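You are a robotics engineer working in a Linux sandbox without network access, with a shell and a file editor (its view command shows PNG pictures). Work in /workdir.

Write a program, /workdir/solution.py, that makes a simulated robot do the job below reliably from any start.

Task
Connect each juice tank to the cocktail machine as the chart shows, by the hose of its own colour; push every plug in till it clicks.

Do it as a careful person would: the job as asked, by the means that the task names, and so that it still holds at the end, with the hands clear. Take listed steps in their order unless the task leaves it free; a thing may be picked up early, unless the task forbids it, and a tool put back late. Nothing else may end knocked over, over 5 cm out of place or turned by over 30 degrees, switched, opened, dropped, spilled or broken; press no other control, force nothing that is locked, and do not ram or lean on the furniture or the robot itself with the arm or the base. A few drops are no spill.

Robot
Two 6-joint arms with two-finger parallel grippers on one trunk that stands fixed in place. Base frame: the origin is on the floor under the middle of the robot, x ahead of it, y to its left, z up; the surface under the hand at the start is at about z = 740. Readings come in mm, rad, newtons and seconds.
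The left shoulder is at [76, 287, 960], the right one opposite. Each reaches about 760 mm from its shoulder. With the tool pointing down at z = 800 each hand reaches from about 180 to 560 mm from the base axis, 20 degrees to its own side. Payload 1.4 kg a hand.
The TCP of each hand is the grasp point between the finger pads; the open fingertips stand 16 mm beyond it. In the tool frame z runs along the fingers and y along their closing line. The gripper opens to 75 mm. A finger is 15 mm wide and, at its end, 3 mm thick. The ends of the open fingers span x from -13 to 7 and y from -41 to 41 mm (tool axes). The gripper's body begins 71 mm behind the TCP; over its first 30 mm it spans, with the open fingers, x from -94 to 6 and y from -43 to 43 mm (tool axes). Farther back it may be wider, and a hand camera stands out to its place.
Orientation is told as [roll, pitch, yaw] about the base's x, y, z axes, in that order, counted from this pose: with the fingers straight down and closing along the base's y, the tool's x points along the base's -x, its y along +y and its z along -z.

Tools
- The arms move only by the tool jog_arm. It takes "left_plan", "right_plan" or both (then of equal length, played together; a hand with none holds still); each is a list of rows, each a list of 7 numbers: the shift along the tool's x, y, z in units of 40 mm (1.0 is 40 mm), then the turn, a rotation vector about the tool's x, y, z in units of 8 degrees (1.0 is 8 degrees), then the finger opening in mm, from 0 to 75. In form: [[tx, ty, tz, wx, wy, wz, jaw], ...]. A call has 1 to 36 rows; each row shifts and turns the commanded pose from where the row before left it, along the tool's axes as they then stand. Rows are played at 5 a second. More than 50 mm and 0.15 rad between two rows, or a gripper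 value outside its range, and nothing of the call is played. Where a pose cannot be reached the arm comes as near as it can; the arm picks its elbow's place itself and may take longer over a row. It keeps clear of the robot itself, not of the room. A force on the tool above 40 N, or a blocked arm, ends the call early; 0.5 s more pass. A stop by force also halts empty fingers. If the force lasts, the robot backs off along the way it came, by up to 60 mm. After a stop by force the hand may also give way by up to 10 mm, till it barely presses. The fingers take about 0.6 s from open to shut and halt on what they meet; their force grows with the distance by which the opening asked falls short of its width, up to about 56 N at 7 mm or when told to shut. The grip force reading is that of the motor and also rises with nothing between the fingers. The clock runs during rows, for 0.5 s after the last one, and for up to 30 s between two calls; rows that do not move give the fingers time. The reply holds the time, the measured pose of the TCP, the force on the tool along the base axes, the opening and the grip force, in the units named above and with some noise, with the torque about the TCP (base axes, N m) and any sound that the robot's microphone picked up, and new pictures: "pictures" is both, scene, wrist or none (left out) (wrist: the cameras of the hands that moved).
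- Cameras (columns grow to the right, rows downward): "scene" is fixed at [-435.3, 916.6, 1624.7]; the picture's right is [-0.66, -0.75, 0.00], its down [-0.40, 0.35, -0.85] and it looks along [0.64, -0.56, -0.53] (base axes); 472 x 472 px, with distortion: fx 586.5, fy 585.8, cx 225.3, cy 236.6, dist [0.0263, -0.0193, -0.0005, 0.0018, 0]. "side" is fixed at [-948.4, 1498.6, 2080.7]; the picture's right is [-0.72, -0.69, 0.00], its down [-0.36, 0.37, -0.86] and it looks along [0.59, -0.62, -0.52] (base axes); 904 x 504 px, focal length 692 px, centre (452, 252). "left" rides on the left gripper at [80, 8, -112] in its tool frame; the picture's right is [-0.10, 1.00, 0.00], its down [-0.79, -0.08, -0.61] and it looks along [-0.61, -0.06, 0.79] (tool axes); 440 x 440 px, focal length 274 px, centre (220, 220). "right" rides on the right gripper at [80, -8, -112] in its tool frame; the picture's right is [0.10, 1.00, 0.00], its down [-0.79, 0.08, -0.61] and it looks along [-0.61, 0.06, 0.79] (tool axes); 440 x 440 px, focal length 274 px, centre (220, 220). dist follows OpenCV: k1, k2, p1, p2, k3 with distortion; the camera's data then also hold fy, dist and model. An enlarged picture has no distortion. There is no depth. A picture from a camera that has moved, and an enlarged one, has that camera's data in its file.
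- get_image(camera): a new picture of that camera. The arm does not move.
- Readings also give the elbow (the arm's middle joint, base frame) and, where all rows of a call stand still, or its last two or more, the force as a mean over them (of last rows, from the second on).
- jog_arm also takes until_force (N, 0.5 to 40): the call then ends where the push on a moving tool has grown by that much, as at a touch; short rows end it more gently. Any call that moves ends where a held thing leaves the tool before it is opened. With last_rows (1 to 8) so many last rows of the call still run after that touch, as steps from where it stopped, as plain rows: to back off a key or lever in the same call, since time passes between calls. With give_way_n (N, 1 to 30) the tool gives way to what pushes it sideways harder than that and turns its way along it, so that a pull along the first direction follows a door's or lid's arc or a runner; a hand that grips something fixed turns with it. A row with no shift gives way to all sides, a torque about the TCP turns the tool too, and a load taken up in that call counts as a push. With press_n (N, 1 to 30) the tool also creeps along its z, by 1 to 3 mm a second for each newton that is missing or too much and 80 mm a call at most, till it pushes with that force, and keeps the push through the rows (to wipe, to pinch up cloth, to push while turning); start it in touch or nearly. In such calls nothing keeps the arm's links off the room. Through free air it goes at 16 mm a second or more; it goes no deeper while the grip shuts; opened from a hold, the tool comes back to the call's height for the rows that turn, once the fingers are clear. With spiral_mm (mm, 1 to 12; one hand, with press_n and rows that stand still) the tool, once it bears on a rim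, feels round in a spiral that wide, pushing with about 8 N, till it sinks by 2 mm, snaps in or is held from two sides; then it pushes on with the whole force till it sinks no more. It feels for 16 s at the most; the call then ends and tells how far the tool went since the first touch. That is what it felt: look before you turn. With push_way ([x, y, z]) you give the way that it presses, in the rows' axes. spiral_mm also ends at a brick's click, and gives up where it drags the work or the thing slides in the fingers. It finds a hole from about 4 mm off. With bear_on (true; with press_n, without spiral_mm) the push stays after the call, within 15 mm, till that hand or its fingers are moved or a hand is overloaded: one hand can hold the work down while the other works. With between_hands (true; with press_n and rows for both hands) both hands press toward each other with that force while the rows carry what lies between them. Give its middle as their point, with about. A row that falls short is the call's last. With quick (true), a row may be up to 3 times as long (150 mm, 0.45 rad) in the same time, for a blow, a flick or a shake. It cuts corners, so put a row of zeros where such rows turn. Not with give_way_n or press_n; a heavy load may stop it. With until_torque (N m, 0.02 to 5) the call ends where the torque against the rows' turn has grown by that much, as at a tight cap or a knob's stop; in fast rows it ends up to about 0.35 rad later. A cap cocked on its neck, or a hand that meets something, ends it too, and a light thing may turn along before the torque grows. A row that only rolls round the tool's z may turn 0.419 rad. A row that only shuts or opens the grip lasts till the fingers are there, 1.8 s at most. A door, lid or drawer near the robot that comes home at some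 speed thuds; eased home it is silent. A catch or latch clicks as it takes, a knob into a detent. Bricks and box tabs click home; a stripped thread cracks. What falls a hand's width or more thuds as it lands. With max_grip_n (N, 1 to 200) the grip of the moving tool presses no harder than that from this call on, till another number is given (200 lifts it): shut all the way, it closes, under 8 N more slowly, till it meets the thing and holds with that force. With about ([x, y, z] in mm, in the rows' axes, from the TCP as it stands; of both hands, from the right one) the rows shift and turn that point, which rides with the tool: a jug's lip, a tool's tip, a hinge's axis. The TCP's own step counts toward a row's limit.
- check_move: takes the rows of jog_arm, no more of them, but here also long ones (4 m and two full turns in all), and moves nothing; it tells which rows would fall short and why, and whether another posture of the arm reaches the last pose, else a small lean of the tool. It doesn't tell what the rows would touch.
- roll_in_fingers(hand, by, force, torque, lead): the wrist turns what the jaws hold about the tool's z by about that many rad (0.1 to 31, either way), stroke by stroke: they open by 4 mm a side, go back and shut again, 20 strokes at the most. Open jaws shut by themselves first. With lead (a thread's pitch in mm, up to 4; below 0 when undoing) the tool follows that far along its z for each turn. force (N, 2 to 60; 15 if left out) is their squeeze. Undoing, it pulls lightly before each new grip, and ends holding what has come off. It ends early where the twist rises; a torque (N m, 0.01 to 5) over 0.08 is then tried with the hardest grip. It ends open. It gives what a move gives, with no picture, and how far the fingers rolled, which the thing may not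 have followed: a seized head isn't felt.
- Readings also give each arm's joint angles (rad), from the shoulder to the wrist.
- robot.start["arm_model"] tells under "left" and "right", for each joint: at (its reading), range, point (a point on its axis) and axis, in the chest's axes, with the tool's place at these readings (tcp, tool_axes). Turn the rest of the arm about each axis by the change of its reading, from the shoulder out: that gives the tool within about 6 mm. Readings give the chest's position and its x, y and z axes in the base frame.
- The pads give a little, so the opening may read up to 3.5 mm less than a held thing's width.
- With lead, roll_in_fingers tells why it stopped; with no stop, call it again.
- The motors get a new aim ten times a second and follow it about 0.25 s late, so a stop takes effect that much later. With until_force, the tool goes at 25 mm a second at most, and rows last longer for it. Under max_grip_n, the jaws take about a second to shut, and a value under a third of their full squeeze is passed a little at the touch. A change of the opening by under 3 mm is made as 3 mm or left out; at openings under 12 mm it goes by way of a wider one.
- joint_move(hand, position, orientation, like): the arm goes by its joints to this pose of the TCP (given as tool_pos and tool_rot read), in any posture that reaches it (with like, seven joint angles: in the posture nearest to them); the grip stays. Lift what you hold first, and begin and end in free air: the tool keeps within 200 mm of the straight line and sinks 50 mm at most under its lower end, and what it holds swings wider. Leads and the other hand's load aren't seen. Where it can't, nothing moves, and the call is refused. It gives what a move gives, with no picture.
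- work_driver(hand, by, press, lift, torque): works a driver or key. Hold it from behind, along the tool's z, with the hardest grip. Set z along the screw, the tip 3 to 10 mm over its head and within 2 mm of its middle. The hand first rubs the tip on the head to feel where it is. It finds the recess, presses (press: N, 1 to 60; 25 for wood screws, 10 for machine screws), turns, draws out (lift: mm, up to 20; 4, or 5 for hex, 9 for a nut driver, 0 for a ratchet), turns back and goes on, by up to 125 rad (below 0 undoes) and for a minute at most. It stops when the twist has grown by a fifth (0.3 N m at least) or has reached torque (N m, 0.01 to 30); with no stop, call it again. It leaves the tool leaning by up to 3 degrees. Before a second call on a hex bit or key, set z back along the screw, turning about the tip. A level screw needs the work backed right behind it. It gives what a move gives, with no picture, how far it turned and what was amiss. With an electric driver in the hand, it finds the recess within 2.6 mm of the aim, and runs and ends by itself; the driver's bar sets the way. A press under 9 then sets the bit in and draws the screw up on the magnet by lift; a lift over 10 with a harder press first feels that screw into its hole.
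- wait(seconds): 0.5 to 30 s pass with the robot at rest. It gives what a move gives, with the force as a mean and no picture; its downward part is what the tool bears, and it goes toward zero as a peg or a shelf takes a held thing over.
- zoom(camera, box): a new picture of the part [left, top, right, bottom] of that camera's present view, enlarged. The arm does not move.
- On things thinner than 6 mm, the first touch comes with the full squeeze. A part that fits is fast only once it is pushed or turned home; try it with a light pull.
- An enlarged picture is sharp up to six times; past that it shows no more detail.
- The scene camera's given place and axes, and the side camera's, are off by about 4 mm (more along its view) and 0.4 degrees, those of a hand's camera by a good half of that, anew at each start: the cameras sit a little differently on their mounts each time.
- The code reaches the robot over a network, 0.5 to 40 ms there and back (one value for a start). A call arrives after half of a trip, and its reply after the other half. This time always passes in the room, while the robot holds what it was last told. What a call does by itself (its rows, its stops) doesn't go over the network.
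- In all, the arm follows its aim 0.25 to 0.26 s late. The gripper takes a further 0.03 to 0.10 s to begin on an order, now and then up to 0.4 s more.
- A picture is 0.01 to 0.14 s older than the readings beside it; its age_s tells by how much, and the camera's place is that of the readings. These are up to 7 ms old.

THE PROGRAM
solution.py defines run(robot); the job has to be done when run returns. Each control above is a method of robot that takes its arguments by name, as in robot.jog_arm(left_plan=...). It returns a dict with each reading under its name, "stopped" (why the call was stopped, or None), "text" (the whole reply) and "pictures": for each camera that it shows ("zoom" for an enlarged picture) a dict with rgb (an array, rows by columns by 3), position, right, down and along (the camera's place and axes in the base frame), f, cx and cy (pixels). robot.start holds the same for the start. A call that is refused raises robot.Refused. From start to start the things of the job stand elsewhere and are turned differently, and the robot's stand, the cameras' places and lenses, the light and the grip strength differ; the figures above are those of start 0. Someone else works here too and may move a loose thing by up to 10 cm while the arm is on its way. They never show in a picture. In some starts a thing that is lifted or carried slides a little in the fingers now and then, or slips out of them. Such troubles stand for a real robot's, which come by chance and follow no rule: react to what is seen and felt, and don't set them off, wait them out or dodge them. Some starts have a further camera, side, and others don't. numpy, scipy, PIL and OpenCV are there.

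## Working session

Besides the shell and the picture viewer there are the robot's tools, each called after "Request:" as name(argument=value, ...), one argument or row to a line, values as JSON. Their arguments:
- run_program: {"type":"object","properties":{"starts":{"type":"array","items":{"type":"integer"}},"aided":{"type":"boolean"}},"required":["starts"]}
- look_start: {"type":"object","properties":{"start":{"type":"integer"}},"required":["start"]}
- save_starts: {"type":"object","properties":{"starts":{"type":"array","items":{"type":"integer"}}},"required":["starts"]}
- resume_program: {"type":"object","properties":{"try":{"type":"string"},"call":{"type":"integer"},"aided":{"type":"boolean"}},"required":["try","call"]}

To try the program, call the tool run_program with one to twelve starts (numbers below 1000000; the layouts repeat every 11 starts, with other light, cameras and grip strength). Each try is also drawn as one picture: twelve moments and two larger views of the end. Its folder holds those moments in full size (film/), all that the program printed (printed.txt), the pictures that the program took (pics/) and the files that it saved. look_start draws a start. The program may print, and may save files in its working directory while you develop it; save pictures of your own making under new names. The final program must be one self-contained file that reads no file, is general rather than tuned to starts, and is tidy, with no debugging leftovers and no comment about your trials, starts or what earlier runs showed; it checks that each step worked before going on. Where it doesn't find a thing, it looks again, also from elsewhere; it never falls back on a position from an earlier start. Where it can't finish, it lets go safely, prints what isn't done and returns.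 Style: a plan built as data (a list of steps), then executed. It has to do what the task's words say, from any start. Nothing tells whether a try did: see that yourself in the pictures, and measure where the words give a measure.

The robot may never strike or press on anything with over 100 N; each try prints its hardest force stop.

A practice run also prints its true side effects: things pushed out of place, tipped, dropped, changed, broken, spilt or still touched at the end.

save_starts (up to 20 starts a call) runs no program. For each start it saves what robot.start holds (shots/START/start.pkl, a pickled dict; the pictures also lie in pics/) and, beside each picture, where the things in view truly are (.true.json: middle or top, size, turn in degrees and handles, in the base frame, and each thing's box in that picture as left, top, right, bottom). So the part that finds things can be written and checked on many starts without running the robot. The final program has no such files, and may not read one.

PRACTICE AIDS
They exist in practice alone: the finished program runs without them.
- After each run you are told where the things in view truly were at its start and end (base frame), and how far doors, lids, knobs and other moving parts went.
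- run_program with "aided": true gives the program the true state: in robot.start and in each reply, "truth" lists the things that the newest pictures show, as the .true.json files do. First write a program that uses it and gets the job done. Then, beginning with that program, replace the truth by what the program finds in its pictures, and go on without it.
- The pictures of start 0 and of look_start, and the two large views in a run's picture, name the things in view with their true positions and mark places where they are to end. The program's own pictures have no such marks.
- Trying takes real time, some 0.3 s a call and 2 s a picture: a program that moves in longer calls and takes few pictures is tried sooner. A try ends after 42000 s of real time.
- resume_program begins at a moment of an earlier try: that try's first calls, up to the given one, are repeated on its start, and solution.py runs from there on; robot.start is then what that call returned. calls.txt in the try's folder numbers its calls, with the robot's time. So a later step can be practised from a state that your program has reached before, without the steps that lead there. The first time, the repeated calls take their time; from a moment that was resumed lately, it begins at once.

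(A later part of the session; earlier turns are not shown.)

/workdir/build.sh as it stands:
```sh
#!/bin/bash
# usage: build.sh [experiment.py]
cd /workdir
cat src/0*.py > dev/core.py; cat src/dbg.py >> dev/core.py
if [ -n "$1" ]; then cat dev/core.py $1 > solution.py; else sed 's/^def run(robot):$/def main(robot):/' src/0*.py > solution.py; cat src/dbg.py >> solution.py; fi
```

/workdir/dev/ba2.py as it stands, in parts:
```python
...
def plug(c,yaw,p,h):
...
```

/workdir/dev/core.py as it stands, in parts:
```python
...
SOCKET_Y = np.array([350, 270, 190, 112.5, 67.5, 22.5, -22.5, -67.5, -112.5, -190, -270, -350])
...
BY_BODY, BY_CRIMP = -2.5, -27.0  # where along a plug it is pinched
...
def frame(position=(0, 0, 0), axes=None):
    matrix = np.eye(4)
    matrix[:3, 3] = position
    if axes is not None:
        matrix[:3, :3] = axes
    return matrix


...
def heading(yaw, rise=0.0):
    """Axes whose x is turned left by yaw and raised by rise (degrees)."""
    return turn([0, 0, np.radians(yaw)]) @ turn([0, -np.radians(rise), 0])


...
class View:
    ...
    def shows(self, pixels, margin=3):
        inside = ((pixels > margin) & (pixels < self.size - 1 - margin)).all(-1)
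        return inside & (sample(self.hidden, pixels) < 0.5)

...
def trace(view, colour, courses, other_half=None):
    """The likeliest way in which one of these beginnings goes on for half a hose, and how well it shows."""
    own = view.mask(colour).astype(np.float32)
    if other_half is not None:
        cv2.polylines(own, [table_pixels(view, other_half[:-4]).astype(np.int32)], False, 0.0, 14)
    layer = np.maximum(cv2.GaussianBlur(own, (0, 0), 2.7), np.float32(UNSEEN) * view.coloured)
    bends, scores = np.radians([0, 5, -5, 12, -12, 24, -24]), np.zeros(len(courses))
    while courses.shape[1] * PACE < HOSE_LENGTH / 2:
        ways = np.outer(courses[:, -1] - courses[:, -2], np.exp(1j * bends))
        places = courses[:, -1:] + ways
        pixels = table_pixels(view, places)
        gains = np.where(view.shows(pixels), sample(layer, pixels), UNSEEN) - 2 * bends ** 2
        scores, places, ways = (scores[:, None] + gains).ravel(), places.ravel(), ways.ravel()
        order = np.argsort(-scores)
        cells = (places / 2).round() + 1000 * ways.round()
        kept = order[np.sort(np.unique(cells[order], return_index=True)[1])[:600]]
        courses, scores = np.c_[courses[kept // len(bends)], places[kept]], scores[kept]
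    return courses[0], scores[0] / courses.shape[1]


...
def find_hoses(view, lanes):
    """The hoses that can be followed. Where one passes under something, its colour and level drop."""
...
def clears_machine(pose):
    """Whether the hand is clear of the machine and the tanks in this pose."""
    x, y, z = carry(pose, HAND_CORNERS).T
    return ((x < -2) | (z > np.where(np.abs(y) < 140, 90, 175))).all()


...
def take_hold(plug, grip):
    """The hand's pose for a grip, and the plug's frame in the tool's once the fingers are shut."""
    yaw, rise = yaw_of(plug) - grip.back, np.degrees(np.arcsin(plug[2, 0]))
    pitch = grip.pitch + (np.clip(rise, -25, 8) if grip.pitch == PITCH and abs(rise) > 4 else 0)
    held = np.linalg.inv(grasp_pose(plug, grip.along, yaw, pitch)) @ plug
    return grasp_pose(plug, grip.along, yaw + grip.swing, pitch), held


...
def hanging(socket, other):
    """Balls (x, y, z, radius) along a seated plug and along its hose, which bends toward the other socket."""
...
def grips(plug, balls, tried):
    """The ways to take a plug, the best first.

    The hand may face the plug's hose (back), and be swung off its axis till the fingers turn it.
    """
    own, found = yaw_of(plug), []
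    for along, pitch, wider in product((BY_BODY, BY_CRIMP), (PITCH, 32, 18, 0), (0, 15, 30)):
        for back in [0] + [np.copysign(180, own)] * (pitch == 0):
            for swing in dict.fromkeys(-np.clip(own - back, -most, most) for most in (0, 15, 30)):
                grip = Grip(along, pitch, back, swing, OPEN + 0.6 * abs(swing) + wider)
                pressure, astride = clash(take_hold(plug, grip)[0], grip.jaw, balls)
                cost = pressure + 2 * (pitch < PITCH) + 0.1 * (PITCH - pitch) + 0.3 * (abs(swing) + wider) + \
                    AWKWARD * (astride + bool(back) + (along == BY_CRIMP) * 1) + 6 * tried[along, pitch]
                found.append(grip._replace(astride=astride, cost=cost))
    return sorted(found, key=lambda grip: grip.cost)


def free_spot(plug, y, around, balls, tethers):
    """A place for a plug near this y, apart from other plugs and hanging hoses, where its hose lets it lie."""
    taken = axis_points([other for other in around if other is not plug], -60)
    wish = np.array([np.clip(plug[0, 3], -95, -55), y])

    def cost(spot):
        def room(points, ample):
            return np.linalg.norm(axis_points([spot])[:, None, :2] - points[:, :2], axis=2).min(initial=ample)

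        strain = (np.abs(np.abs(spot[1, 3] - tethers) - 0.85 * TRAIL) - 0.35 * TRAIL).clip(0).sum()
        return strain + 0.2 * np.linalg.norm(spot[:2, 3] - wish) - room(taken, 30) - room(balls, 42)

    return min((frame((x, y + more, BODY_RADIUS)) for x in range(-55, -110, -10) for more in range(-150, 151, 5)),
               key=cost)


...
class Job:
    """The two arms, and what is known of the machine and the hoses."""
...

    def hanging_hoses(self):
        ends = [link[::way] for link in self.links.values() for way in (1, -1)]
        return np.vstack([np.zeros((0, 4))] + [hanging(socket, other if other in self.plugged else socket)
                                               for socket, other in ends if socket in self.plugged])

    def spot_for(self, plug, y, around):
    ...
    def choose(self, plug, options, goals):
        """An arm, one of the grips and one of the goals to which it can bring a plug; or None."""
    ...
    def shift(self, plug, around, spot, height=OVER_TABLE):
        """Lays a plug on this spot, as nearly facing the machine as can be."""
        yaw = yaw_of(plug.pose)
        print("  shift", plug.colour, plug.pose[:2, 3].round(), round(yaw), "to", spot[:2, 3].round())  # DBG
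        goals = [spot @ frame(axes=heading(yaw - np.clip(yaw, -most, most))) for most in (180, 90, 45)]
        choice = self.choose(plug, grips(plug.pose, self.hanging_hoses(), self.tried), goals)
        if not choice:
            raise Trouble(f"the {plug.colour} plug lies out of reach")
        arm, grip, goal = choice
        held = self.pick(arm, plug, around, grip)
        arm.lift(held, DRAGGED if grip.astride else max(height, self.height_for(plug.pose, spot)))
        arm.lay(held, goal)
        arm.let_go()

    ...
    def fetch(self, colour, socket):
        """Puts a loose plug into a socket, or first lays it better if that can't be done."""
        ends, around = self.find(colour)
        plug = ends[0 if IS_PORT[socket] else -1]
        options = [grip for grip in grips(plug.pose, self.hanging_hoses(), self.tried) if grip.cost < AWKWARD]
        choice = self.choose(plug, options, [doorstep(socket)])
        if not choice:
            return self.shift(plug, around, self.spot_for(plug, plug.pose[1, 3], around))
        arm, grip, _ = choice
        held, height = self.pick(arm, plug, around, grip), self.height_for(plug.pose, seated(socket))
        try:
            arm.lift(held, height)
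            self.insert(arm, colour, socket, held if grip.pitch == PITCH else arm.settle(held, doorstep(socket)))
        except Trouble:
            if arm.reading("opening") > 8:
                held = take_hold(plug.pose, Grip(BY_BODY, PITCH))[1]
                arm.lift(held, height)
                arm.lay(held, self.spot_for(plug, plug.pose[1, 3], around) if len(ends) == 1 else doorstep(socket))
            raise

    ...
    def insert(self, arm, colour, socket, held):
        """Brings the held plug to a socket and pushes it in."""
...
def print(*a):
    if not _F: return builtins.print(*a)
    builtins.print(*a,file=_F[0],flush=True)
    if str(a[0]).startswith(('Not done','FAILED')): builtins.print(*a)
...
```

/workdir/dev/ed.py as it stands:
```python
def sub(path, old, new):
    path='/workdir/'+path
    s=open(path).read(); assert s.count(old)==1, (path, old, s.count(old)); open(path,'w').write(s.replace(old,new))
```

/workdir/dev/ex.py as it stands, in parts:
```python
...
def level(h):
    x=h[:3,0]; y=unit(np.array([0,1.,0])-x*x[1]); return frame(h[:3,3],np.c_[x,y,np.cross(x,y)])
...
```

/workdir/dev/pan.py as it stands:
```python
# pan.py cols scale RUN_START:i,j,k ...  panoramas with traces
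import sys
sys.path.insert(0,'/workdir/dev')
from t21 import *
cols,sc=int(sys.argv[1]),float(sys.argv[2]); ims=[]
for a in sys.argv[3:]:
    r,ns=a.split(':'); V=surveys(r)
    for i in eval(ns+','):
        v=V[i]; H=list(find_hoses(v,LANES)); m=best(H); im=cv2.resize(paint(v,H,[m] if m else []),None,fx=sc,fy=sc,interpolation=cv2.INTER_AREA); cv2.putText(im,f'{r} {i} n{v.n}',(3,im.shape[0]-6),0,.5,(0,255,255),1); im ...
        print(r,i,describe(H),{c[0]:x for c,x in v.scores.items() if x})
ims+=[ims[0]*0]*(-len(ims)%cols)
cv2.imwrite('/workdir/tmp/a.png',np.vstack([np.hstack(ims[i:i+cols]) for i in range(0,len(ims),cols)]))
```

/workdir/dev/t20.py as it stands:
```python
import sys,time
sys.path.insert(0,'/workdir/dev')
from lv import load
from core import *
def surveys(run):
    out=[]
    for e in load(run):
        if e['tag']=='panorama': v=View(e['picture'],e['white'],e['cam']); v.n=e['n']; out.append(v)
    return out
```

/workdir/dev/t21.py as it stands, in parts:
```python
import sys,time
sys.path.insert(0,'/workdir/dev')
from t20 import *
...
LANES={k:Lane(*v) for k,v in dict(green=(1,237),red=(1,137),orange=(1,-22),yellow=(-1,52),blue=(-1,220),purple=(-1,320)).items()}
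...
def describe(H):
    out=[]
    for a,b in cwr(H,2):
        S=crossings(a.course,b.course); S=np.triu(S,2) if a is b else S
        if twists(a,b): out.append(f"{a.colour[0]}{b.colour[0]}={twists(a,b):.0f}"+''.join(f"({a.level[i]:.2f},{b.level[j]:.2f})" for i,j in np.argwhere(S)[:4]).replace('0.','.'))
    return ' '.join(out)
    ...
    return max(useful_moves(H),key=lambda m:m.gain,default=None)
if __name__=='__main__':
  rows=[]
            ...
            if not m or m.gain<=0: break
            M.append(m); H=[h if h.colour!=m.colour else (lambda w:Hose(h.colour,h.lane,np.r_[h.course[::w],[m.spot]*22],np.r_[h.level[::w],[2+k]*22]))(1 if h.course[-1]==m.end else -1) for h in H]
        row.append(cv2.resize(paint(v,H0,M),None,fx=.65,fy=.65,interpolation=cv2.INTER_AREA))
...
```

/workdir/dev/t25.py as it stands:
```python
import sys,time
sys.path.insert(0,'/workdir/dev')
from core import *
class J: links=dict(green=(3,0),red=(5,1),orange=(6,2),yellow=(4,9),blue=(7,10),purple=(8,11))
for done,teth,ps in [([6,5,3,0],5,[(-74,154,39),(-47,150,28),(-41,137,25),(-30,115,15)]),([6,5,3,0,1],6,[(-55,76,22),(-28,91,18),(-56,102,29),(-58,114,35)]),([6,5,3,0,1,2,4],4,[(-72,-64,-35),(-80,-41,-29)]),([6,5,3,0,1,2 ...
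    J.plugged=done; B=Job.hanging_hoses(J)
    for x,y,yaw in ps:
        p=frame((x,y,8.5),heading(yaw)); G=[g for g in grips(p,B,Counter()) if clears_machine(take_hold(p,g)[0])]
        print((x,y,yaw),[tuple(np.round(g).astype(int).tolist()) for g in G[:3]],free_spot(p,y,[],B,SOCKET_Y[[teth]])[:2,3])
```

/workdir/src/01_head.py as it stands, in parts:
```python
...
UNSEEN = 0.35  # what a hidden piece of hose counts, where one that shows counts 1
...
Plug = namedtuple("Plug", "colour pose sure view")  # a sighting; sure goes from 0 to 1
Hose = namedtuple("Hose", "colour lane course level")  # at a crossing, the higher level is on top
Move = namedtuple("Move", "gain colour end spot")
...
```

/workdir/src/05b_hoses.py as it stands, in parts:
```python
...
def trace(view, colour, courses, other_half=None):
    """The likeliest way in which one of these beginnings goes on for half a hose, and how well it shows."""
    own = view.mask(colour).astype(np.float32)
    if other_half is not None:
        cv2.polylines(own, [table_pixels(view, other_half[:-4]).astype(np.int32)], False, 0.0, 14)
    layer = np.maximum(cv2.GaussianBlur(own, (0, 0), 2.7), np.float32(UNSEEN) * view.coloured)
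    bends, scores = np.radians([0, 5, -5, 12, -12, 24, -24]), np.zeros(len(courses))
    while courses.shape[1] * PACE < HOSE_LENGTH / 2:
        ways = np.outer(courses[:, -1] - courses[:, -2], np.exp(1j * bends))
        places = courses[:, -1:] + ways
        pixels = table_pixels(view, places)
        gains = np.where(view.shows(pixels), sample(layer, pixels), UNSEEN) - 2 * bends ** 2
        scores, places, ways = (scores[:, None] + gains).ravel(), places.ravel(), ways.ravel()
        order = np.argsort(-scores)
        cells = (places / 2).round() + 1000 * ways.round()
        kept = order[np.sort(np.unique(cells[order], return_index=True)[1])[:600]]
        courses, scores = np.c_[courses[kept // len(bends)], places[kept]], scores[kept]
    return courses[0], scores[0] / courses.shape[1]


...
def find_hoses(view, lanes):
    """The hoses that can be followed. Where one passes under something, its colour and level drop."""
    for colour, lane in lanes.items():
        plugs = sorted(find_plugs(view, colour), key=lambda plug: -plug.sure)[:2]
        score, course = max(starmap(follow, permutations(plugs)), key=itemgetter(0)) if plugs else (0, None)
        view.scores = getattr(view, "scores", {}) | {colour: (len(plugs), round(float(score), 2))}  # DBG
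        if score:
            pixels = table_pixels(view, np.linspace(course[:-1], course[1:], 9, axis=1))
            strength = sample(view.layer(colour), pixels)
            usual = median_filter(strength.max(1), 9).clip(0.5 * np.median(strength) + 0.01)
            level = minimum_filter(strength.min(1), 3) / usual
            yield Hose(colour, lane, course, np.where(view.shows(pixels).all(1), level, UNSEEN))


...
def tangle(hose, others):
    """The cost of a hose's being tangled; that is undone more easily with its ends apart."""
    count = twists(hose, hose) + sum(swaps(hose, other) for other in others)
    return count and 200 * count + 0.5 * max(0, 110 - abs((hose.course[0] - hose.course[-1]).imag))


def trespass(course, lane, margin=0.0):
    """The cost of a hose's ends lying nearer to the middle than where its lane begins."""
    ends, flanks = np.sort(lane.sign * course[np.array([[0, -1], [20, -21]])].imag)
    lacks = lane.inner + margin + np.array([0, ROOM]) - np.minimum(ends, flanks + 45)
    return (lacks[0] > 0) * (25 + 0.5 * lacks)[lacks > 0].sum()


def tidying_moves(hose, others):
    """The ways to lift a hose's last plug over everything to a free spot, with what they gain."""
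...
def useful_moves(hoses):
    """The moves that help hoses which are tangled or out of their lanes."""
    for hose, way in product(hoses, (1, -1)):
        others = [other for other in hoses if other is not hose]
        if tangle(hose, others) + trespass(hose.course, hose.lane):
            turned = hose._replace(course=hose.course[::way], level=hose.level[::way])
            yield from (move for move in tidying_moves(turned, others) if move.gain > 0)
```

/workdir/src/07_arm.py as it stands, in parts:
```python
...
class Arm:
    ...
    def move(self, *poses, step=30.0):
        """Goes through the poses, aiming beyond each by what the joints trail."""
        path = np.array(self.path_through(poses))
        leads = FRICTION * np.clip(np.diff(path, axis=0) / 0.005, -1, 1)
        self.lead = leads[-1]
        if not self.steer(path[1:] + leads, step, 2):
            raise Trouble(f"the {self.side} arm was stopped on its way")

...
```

View /workdir/tmp/a.png

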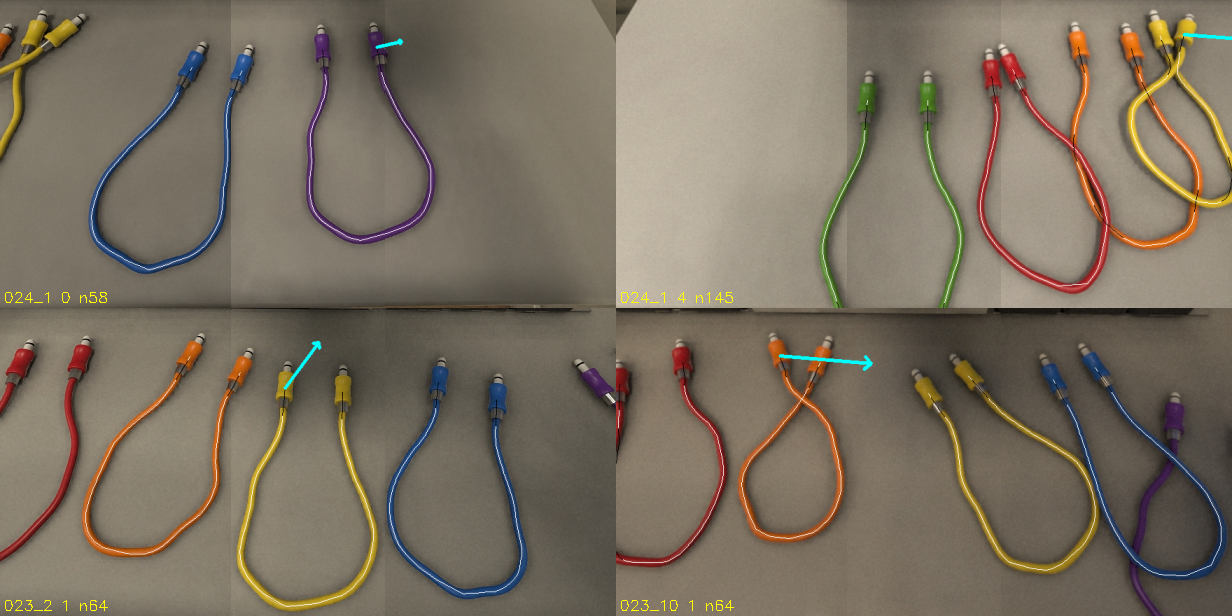

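```bash
cd /workdir && nproc && cat > dev/t26.py <<'EOF'
import sys,time,inspect
sys.path.insert(0,'/workdir/dev')
from t21 import *
import core
from multiprocessing import Pool
src=inspect.getsource(core.trace)
def work(r):
    cv2.setNumThreads(1); out=[]
    for i,v in enumerate(surveys(r)):
        res=[]
        for k in (2,4,7):
            exec(src.replace('- 2 * bends',f'- {k} * bends'),core.__dict__)
            H=list(find_hoses(v,LANES)); res.append(''.join(h.colour[0] for h in H)+' '+' '.join(x.split('(')[0] for x in describe(H).split()))
        if len(set(res))>1: out.append(f"{r} {i} {res}")
    return out
if __name__=='__main__':
    with Pool(4) as p:
        for o in p.map(work,[f'023_{s}' for s in (2,5,7,9,10)]+[f'024_{s}' for s in range(11)]): 
            for l in o: print(l)
EOF
time OMP_NUM_THREADS=1 OPENBLAS_NUM_THREADS=1 python3 dev/t26.py 2>&1 | cut -c1-160 | head -50
```

```text
2
023_7 1 ['oybp bp=2', 'oyb ', 'oyb ']
024_0 6 ['gro ro=3', 'gro ro=3', 'gro ro=1']
024_0 12 ['gr gr=1', 'g ', 'g ']
024_1 4 ['groy ', 'groy yy=1', 'groy yy=1']
024_1 5 ['groy ro=2', 'groy ro=2', 'groy ']
024_1 7 ['groy oy=1', 'groy oy=1 yy=1', 'groy oy=1 yy=1']
024_3 13 ['bp ', 'ybp ', 'bp ']
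024_4 9 ['gr ', 'gr ', 'g ']
024_4 12 ['bp ', 'ybp ', 'ybp ']
024_6 14 ['ybp ', 'bp ', 'bp ']
024_8 12 ['gr ', 'gr ', 'g ']
024_8 13 ['gr gr=1', 'gr gr=1', 'g ']
024_9 8 ['gr gr=1', 'g ', 'g ']
024_9 10 ['bp ', 'bp ', 'ybp ']
real	3m6.726s
user	5m56.877s
sys	0m2.616s
```

```bash
cd /workdir && sed -i 's/- 2 \* bends \*\* 2/- 4 * bends ** 2/' src/05b_hoses.py && ./build.sh && python3 dev/pan.py 2 0.7 023_7:1 024_0:6,12 024_1:5,7 024_8:13 2>&1 | cut -c1-200
```

```text
023_7 1  {'g': (0, 0.0), 'r': (2, 0.0), 'o': (2, 1.45), 'y': (2, 1.58), 'b': (2, 1.37), 'p': (1, 0.0)}
024_0 6 ro=3(.90,.00)(.00,.98) {'g': (2, 1.49), 'r': (1, 1.54), 'o': (2, 1.57), 'y': (0, 0.0), 'b': (0, 0.0), 'p': (0, 0.0)}
024_0 12  {'g': (1, 1.56), 'r': (1, 0.0), 'o': (1, 0.0), 'y': (0, 0.0), 'b': (0, 0.0), 'p': (0, 0.0)}
024_1 5 ro=2(.00,.86)(.10,.00) {'g': (2, 1.31), 'r': (2, 1.5), 'o': (2, 1.36), 'y': (1, 1.65), 'b': (0, 0.0), 'p': (0, 0.0)}
024_1 7 oy=1(.01,.97)(.00,.97)(.00,.00) yy=1 {'g': (2, 1.31), 'r': (2, 1.58), 'o': (2, 1.36), 'y': (1, 1.53), 'b': (0, 0.0), 'p': (0, 0.0)}
024_8 13 gr=1(.96,.00) {'g': (1, 1.55), 'r': (1, 1.29), 'o': (1, 0.0), 'y': (0, 0.0), 'b': (0, 0.0), 'p': (0, 0.0)}
```

View /workdir/tmp/a.png

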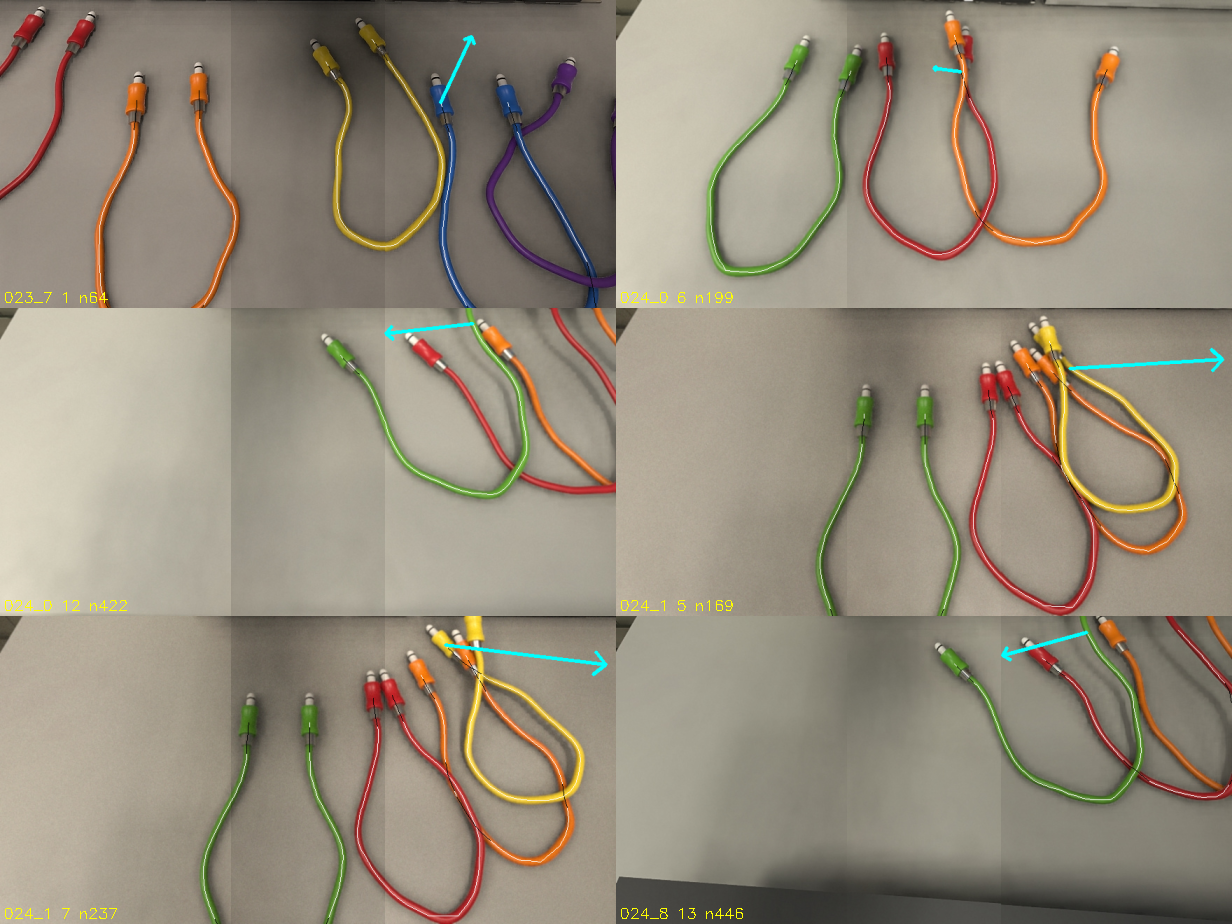

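```bash
cd /workdir && cat > /tmp/e.py <<'EOF'
import sys; sys.path.insert(0,'/workdir/dev')
from ed import sub
sub('src/01_head.py','Hose = namedtuple("Hose", "colour lane course level")  # at a crossing, the higher level is on top','Hose = namedtuple("Hose", "colour lane course level plugs")  # at a crossing, the higher level is on top')
sub('src/05b_hoses.py','np.where(view.shows(pixels).all(1), level, UNSEEN))\n','np.where(view.shows(pixels).all(1), level, UNSEEN), len(plugs))\n')
sub('src/05b_hoses.py','''    for hose, way in product(hoses, (1, -1)):
        others = [other for other in hoses if other is not hose]
        if tangle(hose, others) + trespass(hose.course, hose.lane):
            turned = hose._replace(course=hose.course[::way], level=hose.level[::way])
            yield from (move for move in tidying_moves(turned, others) if move.gain > 0)''','''    for hose in hoses:
        others = [other for other in hoses if other is not hose]
        if tangle(hose, others) + trespass(hose.course, hose.lane):
            for way in (-1, 1)[:hose.plugs]:
                turned = hose._replace(course=hose.course[::way], level=hose.level[::way])
                yield from (move for move in tidying_moves(turned, others) if move.gain > 0)''')
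sub('dev/t21.py','[2+k]*22]))','[2+k]*22],2))')
EOF
python3 /tmp/e.py && ./build.sh && python3 dev/t25.py | cut -c1-200; grep -n "STEP connect \['blue', 10\|STEP connect \['red', 1\]\|STEP connect \['orange', 2\]" runs/024_start{0,8,5}/dbg.txt | cut -c1-100; cat dev/pick.py
```

```text
(-74, 154, 39) [(-2, 46, 0, 0, 27, 0, 7), (-2, 32, 0, 0, 27, 0, 8), (-2, 46, 0, -15, 36, 0, 11)] [-65. 164.]
(-47, 150, 28) [(-2, 46, 0, -28, 44, 0, 17), (-2, 46, 0, -15, 36, 0, 18), (-2, 0, 180, 0, 27, 0, 21)] [-55. 160.]
(-41, 137, 25) [(-2, 46, 0, -25, 72, 1, 30), (-2, 32, 0, -25, 72, 1, 34), (-2, 46, 0, -25, 57, 1, 35)] [-55. 162.]
(-30, 115, 15) [(-2, 46, 0, -15, 36, 1, 18), (-2, 46, 0, 0, 42, 1, 18), (-2, 32, 0, 0, 42, 1, 22)] [-55. 160.]
(-55, 76, 22) [(-2, 46, 0, 0, 27, 0, 0), (-2, 32, 0, 0, 27, 0, 3), (-2, 46, 0, -15, 36, 0, 4)] [-55.  71.]
(-28, 91, 18) [(-27, 46, 0, 0, 27, 0, 14), (-27, 32, 0, 0, 27, 0, 21), (-27, 46, 0, -15, 36, 0, 27)] [-55.  71.]
(-56, 102, 29) [(-27, 46, 0, 0, 27, 0, 17), (-27, 32, 0, 0, 27, 0, 21), (-2, 46, 0, -29, 44, 1, 24)] [-55.  72.]
(-58, 114, 35) [(-2, 46, 0, -15, 36, 1, 22), (-2, 46, 0, -30, 45, 1, 23), (-2, 32, 0, -15, 36, 1, 23)] [-55.  69.]
(-72, -64, -35) [(-2, 46, 0, 0, 27, 0, 3), (-2, 32, 0, 0, 27, 0, 3), (-2, 18, 0, 0, 27, 0, 5)] [-75. -64.]
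(-80, -41, -29) [(-2, 46, 0, 0, 27, 0, 9), (-2, 32, 0, 0, 27, 0, 13), (-2, 18, 0, 0, 27, 0, 16)] [-75. -66.]
(-73, -197, -35) [(-2, 46, 0, 15, 36, 1, 18), (-2, 32, 0, 15, 36, 1, 22), (-2, 46, 0, 15, 51, 1, 23)] [ -95. -227.]
(-27, -184, -24) [(-2, 46, 0, 15, 36, 1, 18), (-2, 46, 0, 24, 41, 1, 21), (-2, 46, 0, 15, 51, 1, 23)] [ -55. -224.]
runs/024_start0/dbg.txt:172:STEP connect ['red', 1] call 461
runs/024_start0/dbg.txt:193:STEP connect ['orange', 2] call 503
runs/024_start0/dbg.txt:311:STEP connect ['blue', 10] call 836
runs/024_start0/dbg.txt:336:STEP connect ['blue', 10] call 889
runs/024_start0/dbg.txt:360:STEP connect ['orange', 2] call 924
runs/024_start0/dbg.txt:363:STEP connect ['red', 1] call 928
runs/024_start8/dbg.txt:168:STEP connect ['red', 1] call 485
runs/024_start5/dbg.txt:189:STEP connect ['red', 1] call 530
runs/024_start5/dbg.txt:210:STEP connect ['orange', 2] call 574
# pick.py cols size RUN_START:n,n,n ...  -> first look at or after call n
import sys
sys.path.insert(0,'/workdir/dev')
from lv import *
cols,size=int(sys.argv[1]),int(sys.argv[2]); ims=[]
for a in sys.argv[3:]:
    r,ns=a.split(':'); L=load(r)
    for n in ns.split(','):
        tag='zoom' if n.endswith('z') else 'look'; n=int(n.rstrip('z'))
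        P=[e for e in L if e['tag']==tag and e['n']>=n] or [e for e in L if e['tag']==tag][-1:]
        im=draw(P[0],size/440,0); cv2.putText(im,r,(3,34),0,.6,(0,255,255),2); ims.append(im)
mont(ims,'/workdir/tmp/a.png',cols,size)
```

```bash
cd /workdir && cat > /tmp/e.py <<'EOF'
import sys; sys.path.insert(0,'/workdir/dev')
from ed import sub
J='src/08_job.py'
sub(J,'''    def hanging_hoses(self):
        ends = [link[::way] for link in self.links.values() for way in (1, -1)]
        return np.vstack([np.zeros((0, 4))] + [hanging(socket, other if other in self.plugged else socket)
                                               for socket, other in ends if socket in self.plugged])
''','''    def hanging_hoses(self, upper=None):
        """Balls along all that hangs from sockets; the upper hose weighs down those plugged before it."""
        balls, count = [np.zeros((0, 4))], 14 if upper in self.plugged.values() else None
        for socket, colour in self.plugged.items():
            other, count = sum(self.links[colour]) - socket, None if colour == upper else count
            balls.append(hanging(socket, other if other in self.plugged else socket)[:count])
        return np.vstack(balls)

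    def grips_for(self, plug):
        return grips(plug.pose, self.hanging_hoses(plug.colour), self.tried)
''')
sub(J,'self.choose(plug, grips(plug.pose, self.hanging_hoses(), self.tried), goals)','self.choose(plug, self.grips_for(plug), goals)')
sub(J,'for grip in grips(plug.pose, self.hanging_hoses(), self.tried) if','for grip in self.grips_for(plug) if')
sub(J,'''    wish = np.array([np.clip(plug[0, 3], -95, -55), y])
''','')
sub(J,'np.linalg.norm(spot[:2, 3] - wish)','np.abs(spot[:2, 3] - (-80, y)).sum()')
sub(J,'for x in range(-55, -110, -10) for','for x in (-60, -80, -100) for')
sub(J,'for back in [0] + [np.copysign(180, own)] * (pitch == 0):','for back in (0, np.copysign(180, own)) if pitch == 0 and abs(own) > 50 else (0,):')
sub(J,'AWKWARD * (astride + bool(back) + (along == BY_CRIMP) * 1)','AWKWARD * np.count_nonzero([astride, back, along - BY_BODY])')
EOF
python3 /tmp/e.py && ./build.sh && cat > dev/t25.py <<'EOF'
import sys,time
sys.path.insert(0,'/workdir/dev')
from core import *
class J: links=dict(green=(3,0),red=(5,1),orange=(6,2),yellow=(4,9),blue=(7,10),purple=(8,11))
col={s:c for c,l in J.links.items() for s in l}
for done,teth,ps in [([6,5,3,0],5,[(-74,154,39),(-47,150,28),(-41,137,25),(-30,115,15)]),([6,5,3,0,1],6,[(-55,76,22),(-28,91,18),(-56,102,29),(-58,114,35)]),([6,5,3,0,1,2,4],4,[(-72,-64,-35),(-80,-41,-29)]),([6,5,3,0,1,2,4,9,7,8,11],7,[(-73,-197,-35),(-27,-184,-24)])]:
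    J.plugged={s:col[s] for s in done}; B=Job.hanging_hoses(J,col[teth])
    for x,y,yaw in ps:
        p=frame((x,y,8.5),heading(yaw)); G=[g for g in grips(p,B,Counter()) if clears_machine(take_hold(p,g)[0])]
        print((x,y,yaw),[tuple(np.round(g).astype(int).tolist()) for g in G[:3]],free_spot(p,y,[],Job.hanging_hoses(J),SOCKET_Y[[teth]])[:2,3])
EOF
python3 dev/t25.py | cut -c1-200; python3 dev/pick.py 3 400 024_0:463,505,838 024_8:487,560 024_5:576
```

```text
(-74, 154, 39) [(-2, 46, 0, 0, 27, 0, 7), (-2, 32, 0, 0, 27, 0, 8), (-2, 46, 0, -15, 36, 0, 11)] [-80. 174.]
(-47, 150, 28) [(-2, 46, 0, -28, 44, 0, 17), (-2, 46, 0, -15, 36, 0, 18), (-2, 32, 0, -15, 36, 0, 21)] [-80. 175.]
(-41, 137, 25) [(-2, 46, 0, -25, 72, 1, 30), (-2, 32, 0, -25, 72, 1, 34), (-2, 46, 0, -25, 57, 1, 35)] [-80. 177.]
(-30, 115, 15) [(-2, 46, 0, -15, 36, 1, 18), (-2, 46, 0, 0, 42, 1, 18), (-2, 32, 0, 0, 42, 1, 22)] [-80. 175.]
(-55, 76, 22) [(-2, 46, 0, 0, 27, 0, 0), (-2, 32, 0, 0, 27, 0, 3), (-2, 46, 0, -15, 36, 0, 4)] [-60.  71.]
(-28, 91, 18) [(-27, 46, 0, 0, 27, 0, 14), (-27, 32, 0, 0, 27, 0, 21), (-27, 46, 0, -15, 36, 0, 27)] [-60.  71.]
(-56, 102, 29) [(-27, 46, 0, 0, 27, 0, 17), (-27, 32, 0, 0, 27, 0, 21), (-2, 46, 0, -29, 44, 1, 24)] [-80.  77.]
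(-58, 114, 35) [(-2, 46, 0, -15, 36, 1, 22), (-2, 46, 0, -30, 45, 1, 23), (-2, 32, 0, -15, 36, 1, 23)] [-80.  79.]
(-72, -64, -35) [(-2, 46, 0, 0, 27, 0, 0), (-2, 32, 0, 0, 27, 0, 3), (-2, 46, 0, 15, 36, 0, 4)] [-80. -64.]
(-80, -41, -29) [(-2, 46, 0, 0, 27, 0, 0), (-2, 32, 0, 0, 27, 0, 3), (-2, 46, 0, 15, 36, 0, 4)] [-80. -66.]
(-73, -197, -35) [(-2, 46, 0, 15, 36, 0, 4), (-2, 32, 0, 15, 36, 0, 8), (-2, 46, 0, 30, 45, 0, 9)] [ -80. -227.]
(-27, -184, -24) [(-2, 46, 0, 15, 36, 1, 18), (-2, 46, 0, 0, 42, 1, 18), (-2, 46, 0, 24, 41, 1, 21)] [ -80. -224.]
```

View /workdir/tmp/a.png

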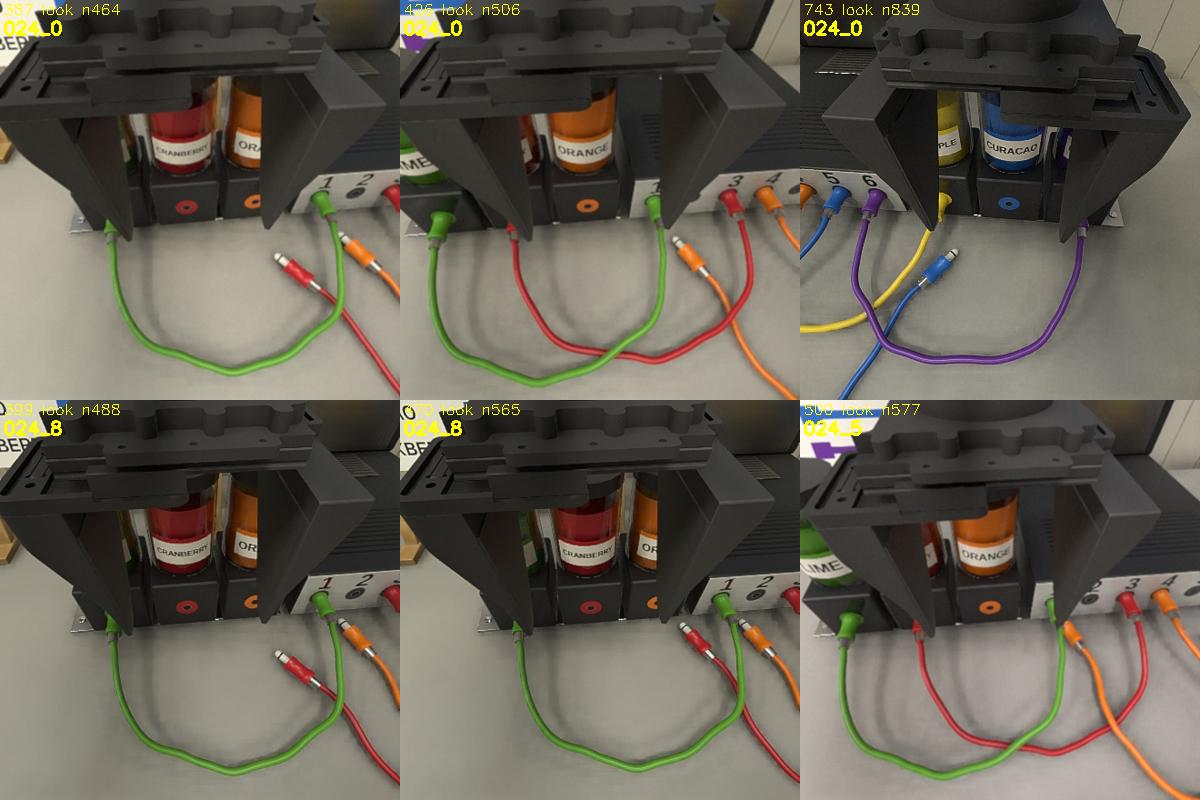

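Request:
run_program(
  starts=[1,5,8],
  aided=true,
)

```text
start 1: the program ran to its end; ended at 1357 s after 1033 calls; force stops 0; side effects: none; picture: runs/025_start1/film.png
truly, at the start (base frame, mm): green hose middle [253.0, 306.0, 744.0]; green hose plug middle [368.0, 330.0, 748.0], turned -93.0 degrees; green hose plug middle [365.0, 271.0, 748.0], turned -93.0 degrees; red hose middle [281.0, 180.0, 746.0]; red hose plug middle [389.0, 204.0, 748.0], turned -92.0 degrees; red hose plug middle [395.0, 182.0, 749.0], turned -76.0 degrees; orange hose middle [304.0, 89.0, 744.0]; orange hose plug middle [419.0, 105.0, 748.0], turned -97.0 degrees; orange hose plug middle [415.0, 48.0, 748.0], turned -96.0 degrees; yellow hose middle [329.0, 33.0, 751.0]; yellow hose plug middle [429.0, -19.0, 749.0], turned 54.0 degrees; yellow hose plug middle [428.0, 11.0, 750.0], turned 88.0 degrees; blue hose middle [269.0, -161.0, 744.0]; blue hose plug middle [373.0, -221.0, 748.0], turned -106.0 degrees; blue hose plug middle [380.0, -168.0, 748.0], turned -111.0 degrees; purple hose middle [281.0, -337.0, 744.0]
truly, at the end (base frame, mm): green hose middle [385.0, 227.0, 766.0]; green hose plug middle [492.0, 337.0, 780.0], turned -92.0 degrees; green hose plug middle [480.0, 101.0, 780.0], turned -94.0 degrees; red hose middle [383.0, 140.0, 765.0]; red hose plug middle [488.0, 257.0, 780.0], turned -91.0 degrees; red hose plug middle [476.0, 11.0, 780.0], turned -94.0 degrees; orange hose middle [375.0, 75.0, 762.0]; orange hose plug middle [484.0, 177.0, 780.0], turned -91.0 degrees; orange hose plug middle [474.0, -34.0, 780.0], turned -94.0 degrees; yellow hose middle [379.0, -78.0, 768.0]; yellow hose plug middle [478.0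, 55.0, 780.0], turned 89.0 degrees; yellow hose plug middle [465.0, -201.0, 780.0], turned 86.0 degrees; blue hose middle [360.0, -175.0, 764.0]; blue hose plug middle [462.0, -281.0, 780.0], turned -94.0 degrees; blue hose plug middle [472.0, -80.0, 780.0], turned -92.0 degrees; purple hose middle [360.0, -237.0, 768.0]

start 5: the program ran to its end; ended at 1243 s after 976 calls; force stops 0; side effects: none; picture: runs/025_start5/film.png
truly, at the start (base frame, mm): green hose middle [288.0, 340.0, 744.0]; green hose plug middle [400.0, 375.0, 748.0], turned -87.0 degrees; green hose plug middle [402.0, 316.0, 748.0], turned -87.0 degrees; red hose middle [301.0, 218.0, 746.0]; red hose plug middle [413.0, 268.0, 748.0], turned -78.0 degrees; red hose plug middle [412.0, 214.0, 749.0], turned -76.0 degrees; orange hose middle [297.0, 127.0, 747.0]; orange hose plug middle [411.0, 119.0, 748.0], turned -108.0 degrees; orange hose plug middle [402.0, 73.0, 748.0], turned -105.0 degrees; yellow hose middle [260.0, -11.0, 744.0]; yellow hose plug middle [357.0, -78.0, 748.0], turned -110.0 degrees; yellow hose plug middle [377.0, -21.0, 748.0], turned -110.0 degrees; blue hose middle [298.0, -201.0, 744.0]; blue hose plug middle [403.0, -252.0, 748.0], turned -101.0 degrees; blue hose plug middle [415.0, -194.0, 748.0], turned -101.0 degrees; purple hose middle [254.0, -324.0, 744.0]
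truly, at the end (base frame, mm): green hose middle [368.0, 203.0, 767.0]; green hose plug middle [476.0, 312.0, 780.0], turned -92.0 degrees; green hose plug middle [462.0, 76.0, 780.0], turned -95.0 degrees; red hose middle [364.0, 116.0, 766.0]; red hose plug middle [471.0, 232.0, 780.0], turned -92.0 degrees; red hose plug middle [457.0, -14.0, 780.0], turned -95.0 degrees; orange hose middle [356.0, 52.0, 763.0]; orange hose plug middle [466.0, 152.0, 780.0], turned -92.0 degrees; orange hose plug middle [454.0, -59.0, 780.0], turned -94.0 degrees; yellow hose middle [366.0, -118.0, 768.0]; yellow hose plug middle [444.0, -227.0, 780.0], turned -93.0 degrees; yellow hose plug middle [459.0, 30.0, 780.0], turned -92.0 degrees; blue hose middle [351.0, -171.0, 764.0]; blue hose plug middle [440.0, -306.0, 780.0], turned -95.0 degrees; blue hose plug middle [452.0, -104.0, 780.0], turned -93.0 degrees; purple hose middle [339.0, -261.0, 764.0]

start 8: the program ran to its end; ended at 1145 s after 898 calls; force stops 0; side effects: none; picture: runs/025_start8/film.png
truly, at the start (base frame, mm): green hose middle [268.0, 338.0, 744.0]; green hose plug middle [365.0, 404.0, 748.0], turned -71.0 degrees; green hose plug middle [385.0, 347.0, 748.0], turned -71.0 degrees; red hose middle [309.0, 217.0, 747.0]; red hose plug middle [415.0, 252.0, 749.0], turned 116.0 degrees; red hose plug middle [408.0, 209.0, 751.0], turned 75.0 degrees; orange hose middle [273.0, 101.0, 744.0]; orange hose plug middle [391.0, 98.0, 748.0], turned -106.0 degrees; orange hose plug middle [375.0, 41.0, 748.0], turned -106.0 degrees; yellow hose middle [270.0, -71.0, 744.0]; yellow hose plug middle [385.0, -92.0, 748.0], turned -85.0 degrees; yellow hose plug middle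 [381.0, -32.0, 748.0], turned -86.0 degrees; blue hose middle [239.0, -248.0, 744.0]; blue hose plug middle [356.0, -257.0, 748.0], turned -80.0 degrees; blue hose plug middle [345.0, -198.0, 748.0], turned -80.0 degrees; purple hose middle [315.0, -260.0, 746.0]
truly, at the end (base frame, mm): green hose middle [341.0, 232.0, 765.0]; green hose plug middle [436.0, 353.0, 780.0], turned -86.0 degrees; green hose plug middle [448.0, 117.0, 780.0], turned -88.0 degrees; red hose middle [348.0, 145.0, 766.0]; red hose plug middle [453.0, 27.0, 780.0], turned 92.0 degrees; red hose plug middle [440.0, 273.0, 780.0], turned 94.0 degrees; orange hose middle [346.0, 81.0, 761.0]; orange hose plug middle [444.0, 193.0, 780.0], turned -86.0 degrees; orange hose plug middle [456.0, -18.0, 780.0], turned -88.0 degrees; yellow hose middle [359.0, -60.0, 768.0]; yellow hose plug middle [464.0, -185.0, 780.0], turned -88.0 degrees; yellow hose plug middle [451.0, 71.0, 780.0], turned -86.0 degrees; blue hose middle [356.0, -169.0, 764.0]; blue hose plug middle [469.0, -266.0, 780.0], turned -87.0 degrees; blue hose plug middle [458.0, -64.0, 780.0], turned -86.0 degrees; purple hose middle [364.0, -237.0, 766.0]
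```

```bash
cd /workdir; cp -r src tmp/src_v6; cat > dev/m.sh <<'EOF'
#!/bin/bash
# only the unusual lines
for r in "$@"; do echo "== $r"; f=/workdir/runs/${r/_/_start}/dbg.txt
grep -n "" $f | grep "Trying\|shift\|FAILED\|STOP\|  move\|light\|press again\|wall" | sed "s/[(),']//g; s/  */ /g; s/\[ /[/g; s/ \]/]/g; s/Trying again/!!/; s/\. / /g; s/\.\]/]/g" | cut -c1-90
done
EOF
chmod +x dev/m.sh; dev/m.sh 025_1 025_5 025_8
```

```text
== 025_1
10: move purple 37 [-78.-357.j -70.-385.j]
12: shift purple [-77 -358] 2 to [-70 -385]
19: move purple 60 [-77.-299.j -70.-343.j]
21: shift purple [-80 -299] 8 to [-70 -343]
28: move blue 56 [-105.-212.j -70.-288.j]
30: shift blue [-105 -213] -14 to [-70 -288]
37: move blue 51 [-92.-167.j -70.-243.j]
39: shift blue [-91 -165] 21 to [-70 -243]
48: move yellow 65 [-60 -6.j -70.-178.j]
50: shift yellow [-59 -7] -33 to [-70 -178]
60: move yellow 217 [-75.-112.j -90.-116.j]
62: shift yellow [-76 -112] 25 to [-90 -116]
69: move yellow 200 [-119.-178.j -70 -94.j]
71: shift yellow [-119 -177] -48 to [-70 -94]
100: shift orange [-64 102] 31 to [-80 68]
301:!!: the right hand is held off its goal by [-22 46 -10] mm.
305:!!: the right hand is held off its goal by [5 2 3] mm.
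308: shift blue [-64 -216] -40 to [-80 -226]
312:!!: the fingers didnt close on the plug.
315: shift blue [-62 -212] -38 to [-80 -227]
329: light n950 [-108.1 -267.8 21.9] p33 F [-0 1 3] o 16.0
338: STOP stopped in row 5 right hand: the arm was blocked; the commanded pose is now the 
381:wall 2942
== 025_5
10: move purple 41 [-80.-305.j -50.-349.j]
12: shift purple [-81 -306] -19 to [-50 -349]
19: move blue 54 [-53.-217.j -70.-285.j]
21: shift blue [-53 -217] -7 to [-70 -285]
28: move blue 69 [-63.-181.j -70.-241.j]
30: shift blue [-64 -183] 11 to [-70 -241]
39: move red 165 [-72.+247.j -110.+139.j]
41: shift red [-72 247] 17 to [-110 139]
48: move orange 20 [-87.+113.j -70 +61.j]
50: shift orange [-87 113] -3 to [-70 61]
57: move orange 191 [-83.+174.j -50.+114.j]
59: shift orange [-83 174] 19 to [-50 114]
70: move yellow 54 [-108 -46.j -70.-122.j]
72: shift yellow [-110 -45] -16 to [-70 -122]
79: move yellow 61 [-87.+15.j -70.-69.j]
81: shift yellow [-89 16] 29 to [-70 -69]
109: shift orange [-56 95] 26 to [-80 68]
292: STOP stopped in row 4 right hand: the arm was blocked; the commanded pose is now the 
307:!!: the right hand is held off its goal by [-27 43 -15] mm.
316: light n860 [-109.7 -269.7 20.8] p33 F [-1 1 6] o 16.0
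319:!!: the right arm cant reach [-111 -270 25].
377:wall 2816
== 025_8
10: move purple 100 [-53.-210.j -70.-382.j]
12: shift purple [-54 -212] 0 to [-70 -382]
19: move purple 215 [-87.-343.j -110.-347.j]
21: shift purple [-88 -345] 38 to [-110 -347]
30: move purple 144 [-127.-381.j -70.-297.j]
32: shift purple [-128 -381] -40 to [-70 -297]
39: move blue 57 [-133.-195.j -50.-239.j]
41: shift blue [-133 -195] 8 to [-50 -239]
48: move yellow 54 [-91.-33.j -70.-69.j]
50: shift yellow [-90 -32] 1 to [-70 -69]
59: move red 228 [-40.+248.j -70.+156.j]
61: shift red [-40 248] 22 to [-70 156]
94: shift orange [-55 96] 26 to [-80 68]
171: light n478 [-114.4 271.1 17] p36 F [-5 -1 12] o 15.9
180: STOP stopped in row 4 left hand: the arm was blocked; the commanded pose is now the m
199: STOP stopped in row 4 left hand: the arm was blocked; the commanded pose is now the m
347:wall 2530
```

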